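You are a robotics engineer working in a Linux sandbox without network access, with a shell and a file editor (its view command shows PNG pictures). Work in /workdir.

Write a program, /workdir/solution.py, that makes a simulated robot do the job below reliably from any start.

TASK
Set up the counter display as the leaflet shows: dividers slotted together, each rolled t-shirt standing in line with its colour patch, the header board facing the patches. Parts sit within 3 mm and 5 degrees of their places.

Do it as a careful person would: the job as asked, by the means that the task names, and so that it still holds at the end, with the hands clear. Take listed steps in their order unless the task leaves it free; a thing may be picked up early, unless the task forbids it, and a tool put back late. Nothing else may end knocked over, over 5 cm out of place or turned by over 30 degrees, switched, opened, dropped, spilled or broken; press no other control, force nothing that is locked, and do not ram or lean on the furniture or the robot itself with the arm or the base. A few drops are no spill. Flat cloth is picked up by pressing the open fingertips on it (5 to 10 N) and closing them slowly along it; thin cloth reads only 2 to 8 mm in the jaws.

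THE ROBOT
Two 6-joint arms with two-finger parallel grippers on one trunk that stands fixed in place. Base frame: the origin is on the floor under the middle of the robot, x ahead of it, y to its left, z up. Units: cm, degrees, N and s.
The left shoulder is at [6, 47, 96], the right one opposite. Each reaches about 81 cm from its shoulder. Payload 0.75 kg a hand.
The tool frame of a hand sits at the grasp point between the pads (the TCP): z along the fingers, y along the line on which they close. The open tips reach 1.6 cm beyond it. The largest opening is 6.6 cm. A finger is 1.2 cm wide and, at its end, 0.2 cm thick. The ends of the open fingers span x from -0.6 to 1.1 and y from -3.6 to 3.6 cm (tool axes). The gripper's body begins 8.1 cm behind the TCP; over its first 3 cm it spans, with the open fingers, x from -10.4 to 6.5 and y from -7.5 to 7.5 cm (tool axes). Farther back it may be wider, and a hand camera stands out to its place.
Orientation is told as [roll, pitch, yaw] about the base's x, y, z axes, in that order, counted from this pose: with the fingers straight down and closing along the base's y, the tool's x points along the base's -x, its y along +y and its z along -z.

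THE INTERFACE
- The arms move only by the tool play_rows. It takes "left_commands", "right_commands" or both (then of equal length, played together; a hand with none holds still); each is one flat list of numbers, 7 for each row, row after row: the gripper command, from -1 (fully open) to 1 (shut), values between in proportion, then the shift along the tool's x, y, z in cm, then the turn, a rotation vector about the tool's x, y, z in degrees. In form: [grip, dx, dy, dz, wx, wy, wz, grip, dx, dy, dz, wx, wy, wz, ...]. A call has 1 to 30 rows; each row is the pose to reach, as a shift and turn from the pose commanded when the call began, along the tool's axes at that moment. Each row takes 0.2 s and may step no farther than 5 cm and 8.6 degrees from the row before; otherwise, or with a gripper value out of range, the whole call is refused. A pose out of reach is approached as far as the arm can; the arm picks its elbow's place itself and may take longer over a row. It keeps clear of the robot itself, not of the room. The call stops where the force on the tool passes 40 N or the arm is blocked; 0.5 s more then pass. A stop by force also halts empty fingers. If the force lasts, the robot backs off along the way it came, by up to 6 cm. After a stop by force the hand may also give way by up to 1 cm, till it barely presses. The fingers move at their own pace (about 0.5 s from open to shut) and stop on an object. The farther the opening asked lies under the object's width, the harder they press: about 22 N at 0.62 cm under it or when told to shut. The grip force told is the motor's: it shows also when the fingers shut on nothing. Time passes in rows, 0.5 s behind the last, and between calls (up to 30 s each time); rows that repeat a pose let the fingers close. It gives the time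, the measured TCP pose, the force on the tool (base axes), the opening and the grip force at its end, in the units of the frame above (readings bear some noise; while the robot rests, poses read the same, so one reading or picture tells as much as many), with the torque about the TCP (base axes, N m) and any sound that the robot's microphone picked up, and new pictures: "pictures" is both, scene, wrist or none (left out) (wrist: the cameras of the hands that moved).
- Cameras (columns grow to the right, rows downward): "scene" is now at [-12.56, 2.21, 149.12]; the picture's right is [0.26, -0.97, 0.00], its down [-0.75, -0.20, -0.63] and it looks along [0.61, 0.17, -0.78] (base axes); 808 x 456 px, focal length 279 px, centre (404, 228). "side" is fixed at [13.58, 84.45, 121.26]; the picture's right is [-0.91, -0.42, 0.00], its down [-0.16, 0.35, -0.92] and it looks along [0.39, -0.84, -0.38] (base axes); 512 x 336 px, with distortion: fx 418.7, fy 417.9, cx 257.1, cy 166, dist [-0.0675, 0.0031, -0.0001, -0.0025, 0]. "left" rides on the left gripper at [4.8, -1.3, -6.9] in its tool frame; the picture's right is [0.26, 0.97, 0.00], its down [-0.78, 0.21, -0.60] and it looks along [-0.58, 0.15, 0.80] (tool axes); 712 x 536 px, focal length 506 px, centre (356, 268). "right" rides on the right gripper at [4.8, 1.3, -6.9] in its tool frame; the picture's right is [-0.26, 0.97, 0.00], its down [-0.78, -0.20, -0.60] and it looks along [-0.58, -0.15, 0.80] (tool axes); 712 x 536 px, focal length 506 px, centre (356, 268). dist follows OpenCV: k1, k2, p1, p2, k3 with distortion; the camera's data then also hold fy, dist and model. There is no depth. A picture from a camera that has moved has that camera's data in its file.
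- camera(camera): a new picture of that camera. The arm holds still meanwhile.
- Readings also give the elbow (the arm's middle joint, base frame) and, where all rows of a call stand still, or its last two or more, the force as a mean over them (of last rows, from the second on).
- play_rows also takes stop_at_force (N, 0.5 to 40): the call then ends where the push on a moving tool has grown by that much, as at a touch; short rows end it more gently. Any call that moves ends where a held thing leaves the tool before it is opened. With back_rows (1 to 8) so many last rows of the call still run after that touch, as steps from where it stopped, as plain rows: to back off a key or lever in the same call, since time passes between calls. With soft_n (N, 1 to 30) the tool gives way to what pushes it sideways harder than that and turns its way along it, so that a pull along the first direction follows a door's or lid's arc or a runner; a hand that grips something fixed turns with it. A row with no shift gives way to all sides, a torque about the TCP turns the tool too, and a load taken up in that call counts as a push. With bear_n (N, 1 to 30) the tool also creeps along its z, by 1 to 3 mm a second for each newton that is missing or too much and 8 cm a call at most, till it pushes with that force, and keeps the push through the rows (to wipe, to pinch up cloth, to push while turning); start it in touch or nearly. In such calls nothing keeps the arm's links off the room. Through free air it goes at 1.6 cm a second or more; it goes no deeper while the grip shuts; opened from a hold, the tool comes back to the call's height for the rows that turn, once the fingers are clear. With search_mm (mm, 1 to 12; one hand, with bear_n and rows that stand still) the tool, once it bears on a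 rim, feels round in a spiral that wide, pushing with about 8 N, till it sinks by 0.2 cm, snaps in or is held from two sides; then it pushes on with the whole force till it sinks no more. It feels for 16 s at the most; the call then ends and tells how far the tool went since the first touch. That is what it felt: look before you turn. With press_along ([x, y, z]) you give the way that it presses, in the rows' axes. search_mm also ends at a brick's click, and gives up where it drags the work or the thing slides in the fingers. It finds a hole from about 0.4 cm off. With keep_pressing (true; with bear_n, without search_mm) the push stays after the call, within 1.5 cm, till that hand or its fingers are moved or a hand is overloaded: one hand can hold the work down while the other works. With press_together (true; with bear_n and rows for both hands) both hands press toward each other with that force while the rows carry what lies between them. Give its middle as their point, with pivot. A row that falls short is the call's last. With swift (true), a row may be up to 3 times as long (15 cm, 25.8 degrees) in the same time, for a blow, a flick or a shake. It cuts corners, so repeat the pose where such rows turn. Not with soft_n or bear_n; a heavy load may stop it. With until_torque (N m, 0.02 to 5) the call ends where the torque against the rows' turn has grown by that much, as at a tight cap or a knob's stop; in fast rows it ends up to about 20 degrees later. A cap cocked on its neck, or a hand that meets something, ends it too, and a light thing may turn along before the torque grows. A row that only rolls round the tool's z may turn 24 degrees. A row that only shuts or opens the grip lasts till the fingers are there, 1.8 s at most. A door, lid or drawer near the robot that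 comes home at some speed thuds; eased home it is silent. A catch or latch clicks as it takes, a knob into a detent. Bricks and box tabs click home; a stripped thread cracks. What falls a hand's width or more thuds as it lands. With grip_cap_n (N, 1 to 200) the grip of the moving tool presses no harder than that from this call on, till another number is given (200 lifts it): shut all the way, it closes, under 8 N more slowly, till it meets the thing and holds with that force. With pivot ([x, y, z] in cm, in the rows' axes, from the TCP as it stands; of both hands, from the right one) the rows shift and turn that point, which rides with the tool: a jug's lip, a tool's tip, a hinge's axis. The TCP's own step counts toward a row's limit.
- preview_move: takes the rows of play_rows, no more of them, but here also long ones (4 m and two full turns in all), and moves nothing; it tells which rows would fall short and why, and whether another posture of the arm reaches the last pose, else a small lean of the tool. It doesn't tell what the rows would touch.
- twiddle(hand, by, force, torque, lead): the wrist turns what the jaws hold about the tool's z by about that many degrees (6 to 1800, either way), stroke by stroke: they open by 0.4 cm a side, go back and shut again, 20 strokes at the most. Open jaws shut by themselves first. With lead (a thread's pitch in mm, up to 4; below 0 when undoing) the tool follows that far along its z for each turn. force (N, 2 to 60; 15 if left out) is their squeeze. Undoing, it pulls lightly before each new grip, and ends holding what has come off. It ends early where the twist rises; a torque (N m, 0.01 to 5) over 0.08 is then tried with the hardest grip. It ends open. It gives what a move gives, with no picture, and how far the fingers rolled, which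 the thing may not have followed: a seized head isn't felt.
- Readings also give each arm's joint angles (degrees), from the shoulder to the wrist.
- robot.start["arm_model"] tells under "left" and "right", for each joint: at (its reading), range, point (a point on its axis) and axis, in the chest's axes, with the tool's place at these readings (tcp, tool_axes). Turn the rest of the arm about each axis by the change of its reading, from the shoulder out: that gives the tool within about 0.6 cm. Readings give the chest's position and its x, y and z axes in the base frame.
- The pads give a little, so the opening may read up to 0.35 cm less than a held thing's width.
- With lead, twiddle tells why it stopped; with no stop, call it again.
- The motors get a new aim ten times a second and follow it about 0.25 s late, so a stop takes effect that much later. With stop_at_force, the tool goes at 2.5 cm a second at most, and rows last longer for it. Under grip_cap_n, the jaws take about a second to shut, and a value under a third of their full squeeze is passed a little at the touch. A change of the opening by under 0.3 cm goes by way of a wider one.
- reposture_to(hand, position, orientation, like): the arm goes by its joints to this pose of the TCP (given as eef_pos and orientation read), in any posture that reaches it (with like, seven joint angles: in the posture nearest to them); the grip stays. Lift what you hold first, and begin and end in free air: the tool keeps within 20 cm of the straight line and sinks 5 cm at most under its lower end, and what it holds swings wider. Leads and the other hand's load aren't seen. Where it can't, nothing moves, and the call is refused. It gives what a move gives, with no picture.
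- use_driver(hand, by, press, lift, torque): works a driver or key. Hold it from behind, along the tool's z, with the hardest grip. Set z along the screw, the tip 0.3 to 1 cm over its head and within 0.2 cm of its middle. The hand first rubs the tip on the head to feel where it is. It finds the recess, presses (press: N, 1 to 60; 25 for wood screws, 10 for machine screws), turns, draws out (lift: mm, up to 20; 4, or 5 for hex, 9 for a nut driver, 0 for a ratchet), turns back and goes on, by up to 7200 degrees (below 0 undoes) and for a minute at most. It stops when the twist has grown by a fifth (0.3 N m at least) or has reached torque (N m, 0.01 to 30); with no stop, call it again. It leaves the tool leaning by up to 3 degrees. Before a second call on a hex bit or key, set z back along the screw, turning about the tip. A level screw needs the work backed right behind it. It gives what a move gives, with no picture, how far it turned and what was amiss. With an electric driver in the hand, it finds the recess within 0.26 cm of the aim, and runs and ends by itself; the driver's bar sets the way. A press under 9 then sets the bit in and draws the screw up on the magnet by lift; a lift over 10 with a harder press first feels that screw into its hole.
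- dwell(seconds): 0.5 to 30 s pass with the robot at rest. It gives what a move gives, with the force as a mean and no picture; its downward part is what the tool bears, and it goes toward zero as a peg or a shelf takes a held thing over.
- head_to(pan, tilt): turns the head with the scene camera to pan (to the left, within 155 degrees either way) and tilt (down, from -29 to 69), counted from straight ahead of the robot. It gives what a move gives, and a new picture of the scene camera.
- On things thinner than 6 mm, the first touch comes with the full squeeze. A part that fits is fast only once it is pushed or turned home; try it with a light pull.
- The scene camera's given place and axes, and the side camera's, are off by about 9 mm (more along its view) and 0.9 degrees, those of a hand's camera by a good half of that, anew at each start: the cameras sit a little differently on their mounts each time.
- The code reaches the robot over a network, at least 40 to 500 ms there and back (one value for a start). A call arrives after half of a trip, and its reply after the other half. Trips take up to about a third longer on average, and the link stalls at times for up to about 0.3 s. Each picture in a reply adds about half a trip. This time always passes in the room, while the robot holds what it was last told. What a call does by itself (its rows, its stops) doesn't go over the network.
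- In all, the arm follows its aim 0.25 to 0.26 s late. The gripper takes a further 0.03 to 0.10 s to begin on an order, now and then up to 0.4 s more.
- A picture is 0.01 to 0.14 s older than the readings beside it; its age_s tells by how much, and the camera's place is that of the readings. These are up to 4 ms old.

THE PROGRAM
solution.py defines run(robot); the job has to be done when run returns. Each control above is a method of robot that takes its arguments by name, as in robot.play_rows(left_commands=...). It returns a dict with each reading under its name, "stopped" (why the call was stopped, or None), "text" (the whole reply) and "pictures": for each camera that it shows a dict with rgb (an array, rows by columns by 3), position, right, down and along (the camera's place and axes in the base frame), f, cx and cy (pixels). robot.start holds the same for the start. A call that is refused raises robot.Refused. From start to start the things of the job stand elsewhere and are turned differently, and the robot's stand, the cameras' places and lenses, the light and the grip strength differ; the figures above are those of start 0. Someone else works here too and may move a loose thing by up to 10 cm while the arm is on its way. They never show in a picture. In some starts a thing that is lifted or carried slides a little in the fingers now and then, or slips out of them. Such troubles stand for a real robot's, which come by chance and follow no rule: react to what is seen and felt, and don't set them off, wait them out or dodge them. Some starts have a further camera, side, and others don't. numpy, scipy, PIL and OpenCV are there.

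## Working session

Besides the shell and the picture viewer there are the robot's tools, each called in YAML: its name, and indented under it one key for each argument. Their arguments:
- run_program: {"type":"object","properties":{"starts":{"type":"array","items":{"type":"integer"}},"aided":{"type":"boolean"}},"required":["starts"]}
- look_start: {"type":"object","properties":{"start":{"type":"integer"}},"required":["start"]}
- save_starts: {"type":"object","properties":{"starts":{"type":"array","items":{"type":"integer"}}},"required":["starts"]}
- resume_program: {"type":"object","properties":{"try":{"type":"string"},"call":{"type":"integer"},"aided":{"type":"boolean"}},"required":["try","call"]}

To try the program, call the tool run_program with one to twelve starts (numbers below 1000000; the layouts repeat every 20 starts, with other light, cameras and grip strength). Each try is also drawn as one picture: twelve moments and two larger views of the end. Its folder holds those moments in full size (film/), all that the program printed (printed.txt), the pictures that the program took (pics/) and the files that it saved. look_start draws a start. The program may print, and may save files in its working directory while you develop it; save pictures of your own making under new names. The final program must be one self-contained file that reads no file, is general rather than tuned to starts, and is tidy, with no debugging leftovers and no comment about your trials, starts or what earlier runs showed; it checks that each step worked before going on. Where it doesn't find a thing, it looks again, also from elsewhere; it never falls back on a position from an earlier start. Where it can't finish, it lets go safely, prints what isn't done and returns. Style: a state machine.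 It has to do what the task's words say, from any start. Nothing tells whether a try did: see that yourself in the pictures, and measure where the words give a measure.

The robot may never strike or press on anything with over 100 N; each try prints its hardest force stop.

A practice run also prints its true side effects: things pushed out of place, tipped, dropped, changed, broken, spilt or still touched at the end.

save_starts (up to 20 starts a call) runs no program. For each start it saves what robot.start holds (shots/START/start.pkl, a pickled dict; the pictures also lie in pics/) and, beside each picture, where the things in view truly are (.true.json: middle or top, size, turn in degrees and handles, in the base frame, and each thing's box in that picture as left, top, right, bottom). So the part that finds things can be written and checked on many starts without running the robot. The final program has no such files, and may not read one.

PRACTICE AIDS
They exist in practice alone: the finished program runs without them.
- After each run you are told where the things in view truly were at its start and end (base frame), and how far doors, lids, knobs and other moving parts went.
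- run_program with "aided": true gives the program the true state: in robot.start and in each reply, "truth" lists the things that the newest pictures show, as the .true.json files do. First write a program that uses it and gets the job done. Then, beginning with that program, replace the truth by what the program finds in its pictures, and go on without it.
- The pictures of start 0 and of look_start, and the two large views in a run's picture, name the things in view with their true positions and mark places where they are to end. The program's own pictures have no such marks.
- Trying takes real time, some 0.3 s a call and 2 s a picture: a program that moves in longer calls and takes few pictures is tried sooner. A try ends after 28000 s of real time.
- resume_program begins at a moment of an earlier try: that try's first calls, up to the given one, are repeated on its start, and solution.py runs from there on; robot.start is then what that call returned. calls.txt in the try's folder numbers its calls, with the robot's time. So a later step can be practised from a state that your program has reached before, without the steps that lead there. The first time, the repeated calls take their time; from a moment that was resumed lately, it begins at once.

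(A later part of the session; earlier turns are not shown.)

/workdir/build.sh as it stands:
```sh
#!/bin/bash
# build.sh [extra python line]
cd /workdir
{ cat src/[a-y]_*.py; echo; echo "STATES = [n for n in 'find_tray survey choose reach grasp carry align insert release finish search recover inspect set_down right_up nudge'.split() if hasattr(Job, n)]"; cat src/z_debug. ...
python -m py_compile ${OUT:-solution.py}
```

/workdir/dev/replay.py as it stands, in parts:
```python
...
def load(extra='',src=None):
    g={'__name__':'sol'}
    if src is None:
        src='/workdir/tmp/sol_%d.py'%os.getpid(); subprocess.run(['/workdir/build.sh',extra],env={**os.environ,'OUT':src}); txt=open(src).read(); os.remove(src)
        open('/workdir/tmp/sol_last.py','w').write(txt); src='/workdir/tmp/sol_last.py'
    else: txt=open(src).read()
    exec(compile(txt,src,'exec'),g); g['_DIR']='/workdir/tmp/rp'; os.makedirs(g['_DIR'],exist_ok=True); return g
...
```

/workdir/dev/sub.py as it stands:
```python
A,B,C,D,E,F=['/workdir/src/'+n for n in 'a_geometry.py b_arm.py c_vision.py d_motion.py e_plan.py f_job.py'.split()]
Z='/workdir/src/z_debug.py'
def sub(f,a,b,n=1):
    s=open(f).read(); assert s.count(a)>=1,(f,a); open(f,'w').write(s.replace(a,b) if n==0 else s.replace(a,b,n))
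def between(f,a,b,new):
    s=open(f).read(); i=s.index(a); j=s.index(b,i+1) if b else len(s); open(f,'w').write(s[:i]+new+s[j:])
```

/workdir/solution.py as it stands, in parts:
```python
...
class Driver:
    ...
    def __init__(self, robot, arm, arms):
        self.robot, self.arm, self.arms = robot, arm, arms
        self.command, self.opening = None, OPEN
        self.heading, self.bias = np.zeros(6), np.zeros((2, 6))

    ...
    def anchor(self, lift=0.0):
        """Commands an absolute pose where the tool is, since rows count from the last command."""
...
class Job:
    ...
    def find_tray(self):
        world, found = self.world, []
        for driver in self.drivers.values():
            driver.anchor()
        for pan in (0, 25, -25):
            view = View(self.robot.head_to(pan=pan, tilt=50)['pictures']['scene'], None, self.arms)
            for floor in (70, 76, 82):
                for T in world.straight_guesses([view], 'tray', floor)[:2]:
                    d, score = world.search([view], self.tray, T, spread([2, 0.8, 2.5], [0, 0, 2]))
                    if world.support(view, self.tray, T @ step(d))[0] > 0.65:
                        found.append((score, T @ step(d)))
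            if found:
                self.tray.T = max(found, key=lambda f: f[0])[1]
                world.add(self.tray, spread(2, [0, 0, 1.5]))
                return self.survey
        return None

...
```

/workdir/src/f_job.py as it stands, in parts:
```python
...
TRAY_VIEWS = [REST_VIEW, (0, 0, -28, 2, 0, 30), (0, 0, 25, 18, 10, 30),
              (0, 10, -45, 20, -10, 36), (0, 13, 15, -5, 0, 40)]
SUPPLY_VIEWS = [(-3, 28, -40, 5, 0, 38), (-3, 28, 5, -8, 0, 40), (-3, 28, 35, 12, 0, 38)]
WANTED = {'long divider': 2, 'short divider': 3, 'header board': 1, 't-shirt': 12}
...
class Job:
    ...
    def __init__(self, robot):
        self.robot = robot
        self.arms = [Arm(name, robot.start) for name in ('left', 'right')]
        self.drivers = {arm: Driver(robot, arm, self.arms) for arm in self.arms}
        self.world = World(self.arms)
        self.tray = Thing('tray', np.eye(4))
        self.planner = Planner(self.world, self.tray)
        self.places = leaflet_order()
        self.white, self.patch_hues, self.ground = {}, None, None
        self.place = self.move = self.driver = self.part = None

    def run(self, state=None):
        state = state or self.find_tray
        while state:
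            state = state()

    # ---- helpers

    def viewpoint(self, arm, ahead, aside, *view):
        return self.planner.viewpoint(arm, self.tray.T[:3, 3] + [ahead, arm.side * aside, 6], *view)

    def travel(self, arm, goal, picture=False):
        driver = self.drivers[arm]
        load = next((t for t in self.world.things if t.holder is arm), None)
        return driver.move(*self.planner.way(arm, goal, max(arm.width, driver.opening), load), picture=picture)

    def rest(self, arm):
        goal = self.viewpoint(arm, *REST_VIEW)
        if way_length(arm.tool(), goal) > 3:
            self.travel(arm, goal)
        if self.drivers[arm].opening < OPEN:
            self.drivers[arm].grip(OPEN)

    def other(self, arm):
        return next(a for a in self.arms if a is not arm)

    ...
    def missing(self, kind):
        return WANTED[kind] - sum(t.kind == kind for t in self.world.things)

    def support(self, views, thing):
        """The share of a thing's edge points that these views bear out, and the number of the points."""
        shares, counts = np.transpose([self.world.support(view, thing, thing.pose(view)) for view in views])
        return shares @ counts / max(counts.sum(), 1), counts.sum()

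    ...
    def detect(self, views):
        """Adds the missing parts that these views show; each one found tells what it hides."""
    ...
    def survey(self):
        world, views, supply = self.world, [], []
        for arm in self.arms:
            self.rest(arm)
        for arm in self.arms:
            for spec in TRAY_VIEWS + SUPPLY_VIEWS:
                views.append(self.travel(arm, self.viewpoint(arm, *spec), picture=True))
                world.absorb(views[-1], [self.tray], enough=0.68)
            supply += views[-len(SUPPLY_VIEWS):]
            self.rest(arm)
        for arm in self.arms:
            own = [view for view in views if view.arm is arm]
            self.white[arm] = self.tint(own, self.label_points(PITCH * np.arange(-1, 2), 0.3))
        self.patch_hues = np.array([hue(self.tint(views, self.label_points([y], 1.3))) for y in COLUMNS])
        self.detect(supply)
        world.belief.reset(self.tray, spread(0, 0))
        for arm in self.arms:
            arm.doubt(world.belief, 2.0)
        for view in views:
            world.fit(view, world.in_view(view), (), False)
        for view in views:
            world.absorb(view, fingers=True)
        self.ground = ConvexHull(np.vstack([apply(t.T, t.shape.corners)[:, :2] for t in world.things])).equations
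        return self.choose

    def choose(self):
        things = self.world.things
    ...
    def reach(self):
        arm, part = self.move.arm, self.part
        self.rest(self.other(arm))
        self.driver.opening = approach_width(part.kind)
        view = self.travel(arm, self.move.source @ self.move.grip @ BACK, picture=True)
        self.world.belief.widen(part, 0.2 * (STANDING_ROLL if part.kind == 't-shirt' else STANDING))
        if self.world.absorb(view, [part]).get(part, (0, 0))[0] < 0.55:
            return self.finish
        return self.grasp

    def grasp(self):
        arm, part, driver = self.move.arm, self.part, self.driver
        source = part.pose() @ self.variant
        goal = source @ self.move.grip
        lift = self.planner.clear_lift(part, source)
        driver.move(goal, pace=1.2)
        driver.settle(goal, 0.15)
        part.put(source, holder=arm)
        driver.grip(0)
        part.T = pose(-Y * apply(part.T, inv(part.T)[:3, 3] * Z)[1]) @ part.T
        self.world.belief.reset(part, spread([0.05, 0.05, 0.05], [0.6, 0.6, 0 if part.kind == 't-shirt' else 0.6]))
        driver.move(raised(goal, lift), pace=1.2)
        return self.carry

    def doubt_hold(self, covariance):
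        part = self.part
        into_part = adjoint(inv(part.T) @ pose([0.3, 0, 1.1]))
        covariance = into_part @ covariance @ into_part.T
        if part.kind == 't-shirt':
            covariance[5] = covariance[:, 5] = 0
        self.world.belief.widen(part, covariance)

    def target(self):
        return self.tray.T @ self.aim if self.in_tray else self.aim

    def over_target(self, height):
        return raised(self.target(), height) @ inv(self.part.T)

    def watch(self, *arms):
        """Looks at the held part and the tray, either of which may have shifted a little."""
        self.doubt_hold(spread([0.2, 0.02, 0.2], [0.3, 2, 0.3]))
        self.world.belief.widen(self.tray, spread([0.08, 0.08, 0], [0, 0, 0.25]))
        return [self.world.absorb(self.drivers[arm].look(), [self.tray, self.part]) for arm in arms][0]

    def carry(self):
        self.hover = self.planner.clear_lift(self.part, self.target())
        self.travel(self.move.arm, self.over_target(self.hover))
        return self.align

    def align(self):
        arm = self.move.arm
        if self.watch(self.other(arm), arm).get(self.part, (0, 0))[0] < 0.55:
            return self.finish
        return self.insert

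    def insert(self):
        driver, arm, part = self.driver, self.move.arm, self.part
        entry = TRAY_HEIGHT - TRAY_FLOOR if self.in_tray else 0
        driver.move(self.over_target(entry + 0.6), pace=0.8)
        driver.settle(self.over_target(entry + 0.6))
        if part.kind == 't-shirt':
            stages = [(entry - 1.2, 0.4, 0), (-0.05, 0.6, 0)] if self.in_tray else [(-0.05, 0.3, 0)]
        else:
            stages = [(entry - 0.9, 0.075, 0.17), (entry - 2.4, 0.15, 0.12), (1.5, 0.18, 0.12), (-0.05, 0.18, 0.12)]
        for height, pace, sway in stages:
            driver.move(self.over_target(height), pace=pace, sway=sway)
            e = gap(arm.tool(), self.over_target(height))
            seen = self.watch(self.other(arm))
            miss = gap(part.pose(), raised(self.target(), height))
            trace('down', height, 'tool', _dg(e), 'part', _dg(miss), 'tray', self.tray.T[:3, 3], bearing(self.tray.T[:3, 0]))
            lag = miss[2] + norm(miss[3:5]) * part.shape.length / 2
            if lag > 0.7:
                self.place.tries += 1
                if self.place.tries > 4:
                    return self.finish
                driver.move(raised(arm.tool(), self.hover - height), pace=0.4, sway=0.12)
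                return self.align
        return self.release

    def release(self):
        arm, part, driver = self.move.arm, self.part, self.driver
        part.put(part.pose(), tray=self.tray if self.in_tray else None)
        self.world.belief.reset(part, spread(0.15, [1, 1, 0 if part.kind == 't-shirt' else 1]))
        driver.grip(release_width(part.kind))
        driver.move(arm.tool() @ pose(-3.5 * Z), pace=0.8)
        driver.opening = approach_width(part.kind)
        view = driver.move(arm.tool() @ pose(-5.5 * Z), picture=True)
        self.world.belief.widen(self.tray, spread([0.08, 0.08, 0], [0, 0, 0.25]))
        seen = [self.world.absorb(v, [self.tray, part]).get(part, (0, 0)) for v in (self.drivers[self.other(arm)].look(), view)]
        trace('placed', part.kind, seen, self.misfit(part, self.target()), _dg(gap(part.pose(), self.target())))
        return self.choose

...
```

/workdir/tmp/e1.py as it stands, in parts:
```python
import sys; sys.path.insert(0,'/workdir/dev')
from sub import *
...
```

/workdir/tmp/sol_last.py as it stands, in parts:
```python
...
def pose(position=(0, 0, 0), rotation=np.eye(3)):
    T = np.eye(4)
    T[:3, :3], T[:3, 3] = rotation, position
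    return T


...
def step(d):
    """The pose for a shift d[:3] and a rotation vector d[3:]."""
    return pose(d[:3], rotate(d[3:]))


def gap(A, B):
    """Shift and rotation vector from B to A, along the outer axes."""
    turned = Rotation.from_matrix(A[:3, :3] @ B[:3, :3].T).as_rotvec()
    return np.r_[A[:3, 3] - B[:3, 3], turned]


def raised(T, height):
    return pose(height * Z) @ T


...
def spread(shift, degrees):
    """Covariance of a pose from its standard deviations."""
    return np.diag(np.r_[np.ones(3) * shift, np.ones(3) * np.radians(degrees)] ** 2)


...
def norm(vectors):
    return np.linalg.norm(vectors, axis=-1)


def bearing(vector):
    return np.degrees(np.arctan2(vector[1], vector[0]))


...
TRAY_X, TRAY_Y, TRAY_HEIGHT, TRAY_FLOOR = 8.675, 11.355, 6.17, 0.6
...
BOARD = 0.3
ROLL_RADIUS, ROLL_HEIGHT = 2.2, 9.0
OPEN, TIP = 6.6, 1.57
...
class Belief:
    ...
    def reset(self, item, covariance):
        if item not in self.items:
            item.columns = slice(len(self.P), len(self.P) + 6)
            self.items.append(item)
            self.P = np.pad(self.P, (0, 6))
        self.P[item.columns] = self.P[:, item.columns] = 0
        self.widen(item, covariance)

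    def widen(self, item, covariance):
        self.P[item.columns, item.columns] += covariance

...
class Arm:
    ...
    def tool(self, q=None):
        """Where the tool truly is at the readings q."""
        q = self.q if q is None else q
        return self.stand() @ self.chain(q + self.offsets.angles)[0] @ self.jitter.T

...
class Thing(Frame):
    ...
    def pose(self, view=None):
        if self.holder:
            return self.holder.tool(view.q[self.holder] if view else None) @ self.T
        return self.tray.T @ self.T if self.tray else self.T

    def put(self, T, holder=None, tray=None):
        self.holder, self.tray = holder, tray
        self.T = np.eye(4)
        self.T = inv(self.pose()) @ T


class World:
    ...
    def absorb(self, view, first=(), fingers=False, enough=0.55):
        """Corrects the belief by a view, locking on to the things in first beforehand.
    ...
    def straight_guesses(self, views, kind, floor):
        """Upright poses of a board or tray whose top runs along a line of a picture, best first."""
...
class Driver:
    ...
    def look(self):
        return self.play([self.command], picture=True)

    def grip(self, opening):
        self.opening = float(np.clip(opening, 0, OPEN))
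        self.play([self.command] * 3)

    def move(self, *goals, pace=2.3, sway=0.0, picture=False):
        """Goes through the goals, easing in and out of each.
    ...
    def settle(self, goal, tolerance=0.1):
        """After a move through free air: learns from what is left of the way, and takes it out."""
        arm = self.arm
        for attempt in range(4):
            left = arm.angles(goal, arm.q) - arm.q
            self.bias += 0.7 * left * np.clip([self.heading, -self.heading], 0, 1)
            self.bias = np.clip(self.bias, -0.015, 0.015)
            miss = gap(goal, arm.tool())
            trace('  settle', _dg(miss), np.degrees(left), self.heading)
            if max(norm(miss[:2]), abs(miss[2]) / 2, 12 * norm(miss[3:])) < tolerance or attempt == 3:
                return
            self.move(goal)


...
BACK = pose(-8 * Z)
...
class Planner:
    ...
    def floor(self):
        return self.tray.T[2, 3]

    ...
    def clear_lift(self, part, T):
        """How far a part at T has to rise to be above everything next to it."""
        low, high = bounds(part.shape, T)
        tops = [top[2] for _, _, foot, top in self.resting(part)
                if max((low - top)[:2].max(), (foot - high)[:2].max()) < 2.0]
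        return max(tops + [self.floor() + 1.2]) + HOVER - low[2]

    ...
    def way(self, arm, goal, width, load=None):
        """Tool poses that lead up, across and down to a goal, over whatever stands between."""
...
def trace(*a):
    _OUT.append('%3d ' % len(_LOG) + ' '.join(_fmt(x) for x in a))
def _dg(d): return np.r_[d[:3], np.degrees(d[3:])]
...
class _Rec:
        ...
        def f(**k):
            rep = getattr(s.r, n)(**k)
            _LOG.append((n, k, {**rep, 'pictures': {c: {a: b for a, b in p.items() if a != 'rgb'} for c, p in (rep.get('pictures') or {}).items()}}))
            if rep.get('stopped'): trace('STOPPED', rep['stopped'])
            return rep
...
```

View /workdir/tmp/m.png

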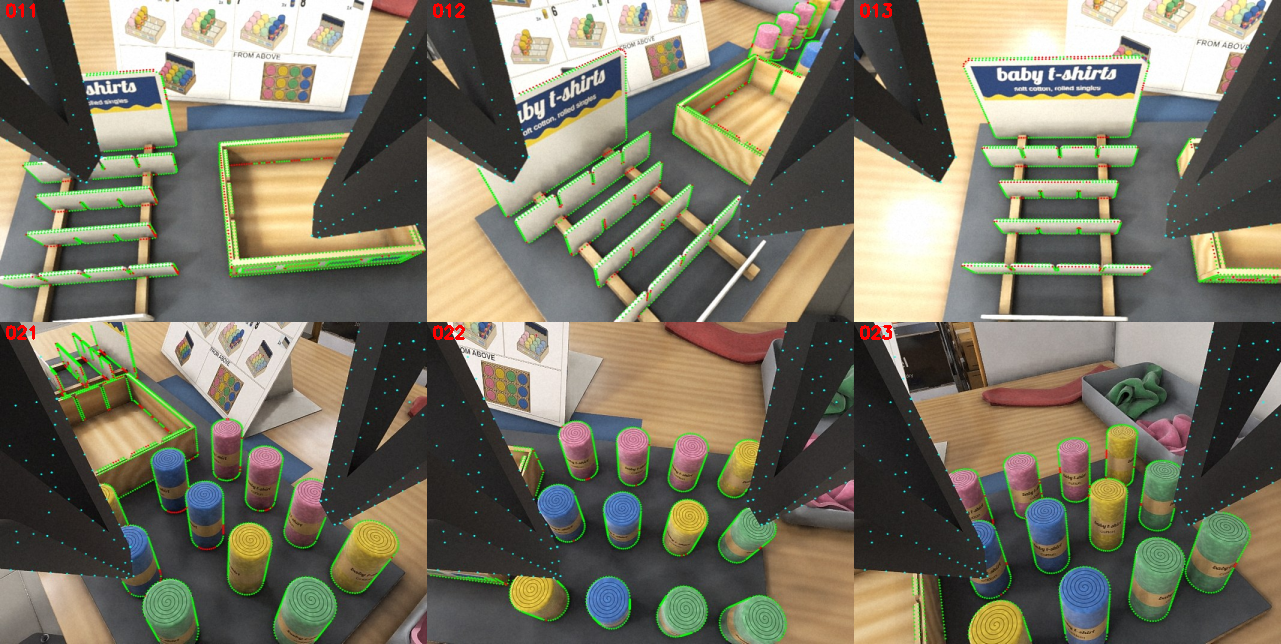

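```bash
cd /workdir; cat > tmp/e2.py <<'EOF'
import sys; sys.path.insert(0,'/workdir/dev')
from sub import *
sub(F,"SUPPLY_VIEWS = [(-3, 28, -40, 5, 0, 38), (-3, 28, 5, -8, 0, 40), (-3, 28, 35, 12, 0, 38)]",
"SUPPLY_VIEWS = [(-4, 28, -40, 5, 0, 38), (-6, 28, 5, -8, 0, 42), (-4, 28, 35, 12, 0, 38)]\nFURTHER_VIEWS = [(-14, 20, 0, -5, 0, 40), (-14, 4, -20, 5, 0, 40), (-6, 40, 20, 0, 0, 42), (6, 26, 0, 10, 0, 42)]")
sub(F,"""        while state:
            state = state()
""","""        while state:
            try:
                state = state()
            except Stopped:
                state = self.recover
""")
sub(F,"""        self.place = self.move = self.driver = self.part = None
""","""        self.place = self.move = self.driver = self.part = None
        self.troubles = 0
""")
sub(F,"""        return self.choose

    def choose(self):""","""        return self.search if any(map(self.missing, WANTED)) else self.choose

    def locate_tray(self, views):
        \"\"\"Finds the tray anew on the counter, and with it what it holds.\"\"\"
        world, tray, things, found = self.world, self.tray, self.world.things, []
        world.things = [t for t in things if t is not tray and not t.tray]
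        for T in world.straight_guesses(views, 'tray', self.planner.floor())[:6]:
            d, score = world.search(views, tray, T, spread([0.5, 0.5, 0], [0, 0, 2]))
            found.append((score, T @ step(d)))
        world.things = things
        trace('tray', [(s, T[:3, 3], bearing(T[:3, 0])) for s, T in found])
        if found:
            tray.T = max(found, key=lambda f: f[0])[1]
            world.belief.reset(tray, spread([0.2, 0.2, 0], [0, 0, 0.6]))

    def search(self):
        \"\"\"Looks the counter over, forgets what is no longer where it was, and finds what is missing.\"\"\"
        world, views = self.world, []
        self.troubles += 1
        if self.troubles > 3:
            return self.finish
        for arm in self.arms:
            self.rest(arm)
        self.robot.head_to(pan=0, tilt=50)
        for arm in self.arms:
            for spec in TRAY_VIEWS[:3] + SUPPLY_VIEWS + FURTHER_VIEWS:
                views.append(self.travel(arm, self.viewpoint(arm, *spec), picture=True))
                world.belief.widen(self.tray, spread([0.08, 0.08, 0], [0, 0, 0.25]))
                share, count = world.absorb(views[-1], [self.tray]).get(self.tray, (0, 0))
                if share < 0.55 and spec in TRAY_VIEWS:
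                    self.locate_tray(views[-1:])
                    world.absorb(views[-1], [self.tray])
            self.rest(arm)
        for thing in world.things[1:]:
            share, count = self.support(views, thing)
            trace('check', thing.kind, thing.pose()[:3, 3], share, count)
            if share < 0.5 and count > 100 and not thing.holder:
                world.things.remove(thing)
        self.detect(views)
        if self.part and self.part.holder and self.part in world.things:
            return self.carry
        return self.finish if any(map(self.missing, WANTED)) else self.choose

    def holds(self):
        \"\"\"Whether the jaws are as far apart as the part is thick.\"\"\"
        thickness = 2 * ROLL_RADIUS if self.part.kind == 't-shirt' else BOARD
        return -min(0.22 + thickness / 10, 0.5) < self.move.arm.width - thickness < 0.3

    def recover(self):
        \"\"\"After a stop or a miss: gets clear, and goes on with the part if the hand still has it.\"\"\"
        arm, part = self.move.arm, self.part
        self.troubles += 0.3
        if self.troubles > 4:
            return None
        for a in self.arms:
            self.drivers[a].look()
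        trace('recover', arm.width)
        if part.holder and self.holds():
            self.driver.move(raised(arm.tool(), self.planner.clear_lift(part, part.pose())), pace=0.5)
            return self.carry
        if part.holder:
            self.world.things.remove(part)
        self.driver.grip(OPEN if part.kind == 't-shirt' else 2.6)
        self.driver.move(arm.tool() @ BACK, pace=1.0)
        return self.search

    def choose(self):""")
sub(F,"""        if self.world.absorb(view, [part]).get(part, (0, 0))[0] < 0.55:
            return self.finish
""","""        if self.world.absorb(view, [part]).get(part, (0, 0))[0] < 0.55:
            return self.search
""")
sub(F,"""        driver.settle(goal, 0.15)
        part.put(source, holder=arm)
        driver.grip(0)
""","""        driver.settle(goal, 0.22 if part.kind == 't-shirt' else 0.15)
        part.put(source, holder=arm)
        driver.grip(0)
        if not self.holds():
            return self.recover
""")
sub(F,"""        load = next((t for t in self.world.things if t.holder is arm), None)
        return driver.move(*self.planner.way(arm, goal, max(arm.width, driver.opening), load), picture=picture)
""","""        return driver.move(*self.planner.way(arm, goal, max(arm.width, driver.opening), self.load(arm)), picture=picture)

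    def load(self, arm):
        return next((t for t in self.world.things if t.holder is arm), None)
""")
sub(F,"if self.drivers[arm].opening < OPEN:","if self.drivers[arm].opening < OPEN and not self.load(arm):")
between(F,"    def watch(self, *arms):","    def carry",'''    def watch(self, *arms, slide=1.0):
        """Looks at the held part and the tray, either of which may have shifted. Returns whether both show."""
        self.doubt_hold(spread([0.2 * slide, 0.02, 0.2 * slide], [0.3, 2 * slide, 0.3]))
        self.world.belief.widen(self.tray, spread([0.08, 0.08, 0], [0, 0, 0.25]))
        seen = [self.world.absorb(self.drivers[arm].look(), [self.tray, self.part]) for arm in arms][0]
        return all(seen.get(thing, (0, 0))[0] >= 0.55 for thing in (self.tray, self.part))

''')
between(F,"    def align(self):","    def release",'''    def align(self):
        arm = self.move.arm
        if not self.holds():
            return self.recover
        if any(self.watch(self.other(arm), arm, slide=slide) for slide in (2, 6)):
            return self.insert
        return self.search

    def insert(self):
        driver, arm, part = self.driver, self.move.arm, self.part
        entry = TRAY_HEIGHT - TRAY_FLOOR if self.in_tray else 0
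        driver.move(self.over_target(entry + 0.6), pace=0.8)
        if self.in_tray:
            driver.settle(self.over_target(entry + 0.6), 0.18 if part.kind == 't-shirt' else 0.1)
        if part.kind == 't-shirt':
            stages = [(entry - 1.2, 0.4, 0), (-0.1, 0.6, 0)] if self.in_tray else [(-0.1, 0.3, 0)]
        else:
            stages = [(entry - 0.9, 0.075, 0.17), (entry - 2.4, 0.15, 0.12), (1.5, 0.18, 0.12), (-0.05, 0.18, 0.12)]
        for height, pace, sway in stages:
            driver.move(self.over_target(height), pace=pace, sway=sway)
            e = gap(arm.tool(), self.over_target(height))
            seen = self.watch(self.other(arm))
            miss = gap(part.pose(), raised(self.target(), height))
            trace('down', height, seen, 'tool', _dg(e), 'part', _dg(miss), 'tray', self.tray.T[:3, 3], bearing(self.tray.T[:3, 0]), 'w', arm.width)
            lag = miss[2] + norm(miss[3:5]) * part.shape.length / 2
            if lag > 0.7:
                self.place.tries += 1
                if self.place.tries > 4:
                    return self.finish
                driver.move(raised(arm.tool(), self.hover - height), pace=0.4, sway=0.12)
                return self.align
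        return self.centre if part.kind == 't-shirt' and self.in_tray else self.release

    def centre(self):
        """Lifts a roll a little and sets it down again till it is in the middle of its cell."""
        shift = np.zeros(3)
        for _ in range(3):
            miss = gap(self.part.pose(), self.target())[:3] * [1, 1, 0]
            trace('centre', miss)
            if norm(miss) < 0.13:
                break
            shift -= 0.6 * miss
            self.driver.move(*[pose(shift) @ self.over_target(height) for height in (1.2, -0.1)], pace=0.5)
        return self.release

''')
sub(D,"self.bias += 0.7 * left","self.bias += 0.45 * left")
sub('/workdir/build.sh',"right_up nudge","right_up nudge centre")
EOF
python tmp/e2.py; ./build.sh; grep -n "holds" src/f_job.py; python - <<'EOF'
import pickle
s,log=pickle.load(open('/workdir/runs/008_start0/log.pkl','rb'))
print(log[30][2].keys()); print(log[30][2]['text'])
EOF
```

```text
188:        """Finds the tray anew on the counter, and with it what it holds."""
228:    def holds(self):
242:        if part.holder and self.holds():
294:        if not self.holds():
329:        if not self.holds():
dict_keys(['stopped', 'text', 'time_s', 'left_eef_pos', 'left_orientation', 'left_contact_force', 'left_mean force', 'left_torque', 'left_width', 'left_grip_force', 'left_joint angles', 'left_elbow', 'right_eef_pos', 'right_orientation', 'right_contact_force', 'right_mean force', 'right_torque', 'right_width', 'right_grip_force', 'right_joint angles', 'right_elbow', "left joints allow a turn about the tool's z of", 'chest position', 'chest axes', 'head pan, tilt', 'truth', 'pictures'])
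time_s: 165.3
left_eef_pos: [53.91, 5.9, 88.19]
left_orientation: [-1.1, -30.5, -88.9]
left_contact_force: [1.8, -1.3, -0.9]
left_mean force: [1.64, -0.71, 0.28]
left_torque: [0.01, 0.02, -0.02]
left_width: 0.21
left_grip_force: 22.0
left_joint angles: [32.8, 52.8, 0.0, 44.9, 27.8, 67.7, -63.9]
left_elbow: [29.11, 32.09, 109.39]
right_eef_pos: [31.11, -12.85, 102.05]
right_orientation: [1.9, -25.2, 46.1]
right_contact_force: [-0.1, 0.6, -0.2]
right_mean force: [0.03, -0.16, -0.22]
right_torque: [-0.02, 0.02, 0.01]
right_width: 6.59
right_grip_force: 0.0
right_joint angles: [54.4, -2.8, 0.0, 104.6, -2.1, 53.0, 8.8]
right_elbow: [8.59, -43.3, 126.29]
left joints allow a turn about the tool's z of: [110.0, -240.0]
chest position: [-0.0, -0.02, 95.99]
chest axes: [[1.0, 0.0, 0.0], [0.0, 1.0, 0.0], [0.0, 0.0, 1.0]]
head pan, tilt: [0.0, 50.0]
```

```bash
cd /workdir; cat > tmp/e3.py <<'EOF'
import sys; sys.path.insert(0,'/workdir/dev')
from sub import *
sub(F,"""            driver.anchor()
        for pan""","""            driver.anchor()
            driver.grip(0)
            driver.shut = driver.arm.width
            trace('shut', driver.shut)
            driver.grip(OPEN)
        for pan""")
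sub(F,"""        return -min(0.22 + thickness / 10, 0.5) < self.move.arm.width - thickness < 0.3""",
"""        return -0.2 - thickness / 15 < self.move.arm.width - self.driver.shut - thickness < 0.3""")
sub(D,"self.command, self.opening = None, OPEN","self.command, self.opening, self.shut = None, OPEN, 0.0")
EOF
python tmp/e3.py; ./build.sh; python -m pyflakes solution.py 2>/dev/null | head
```

```text
(no output)
```

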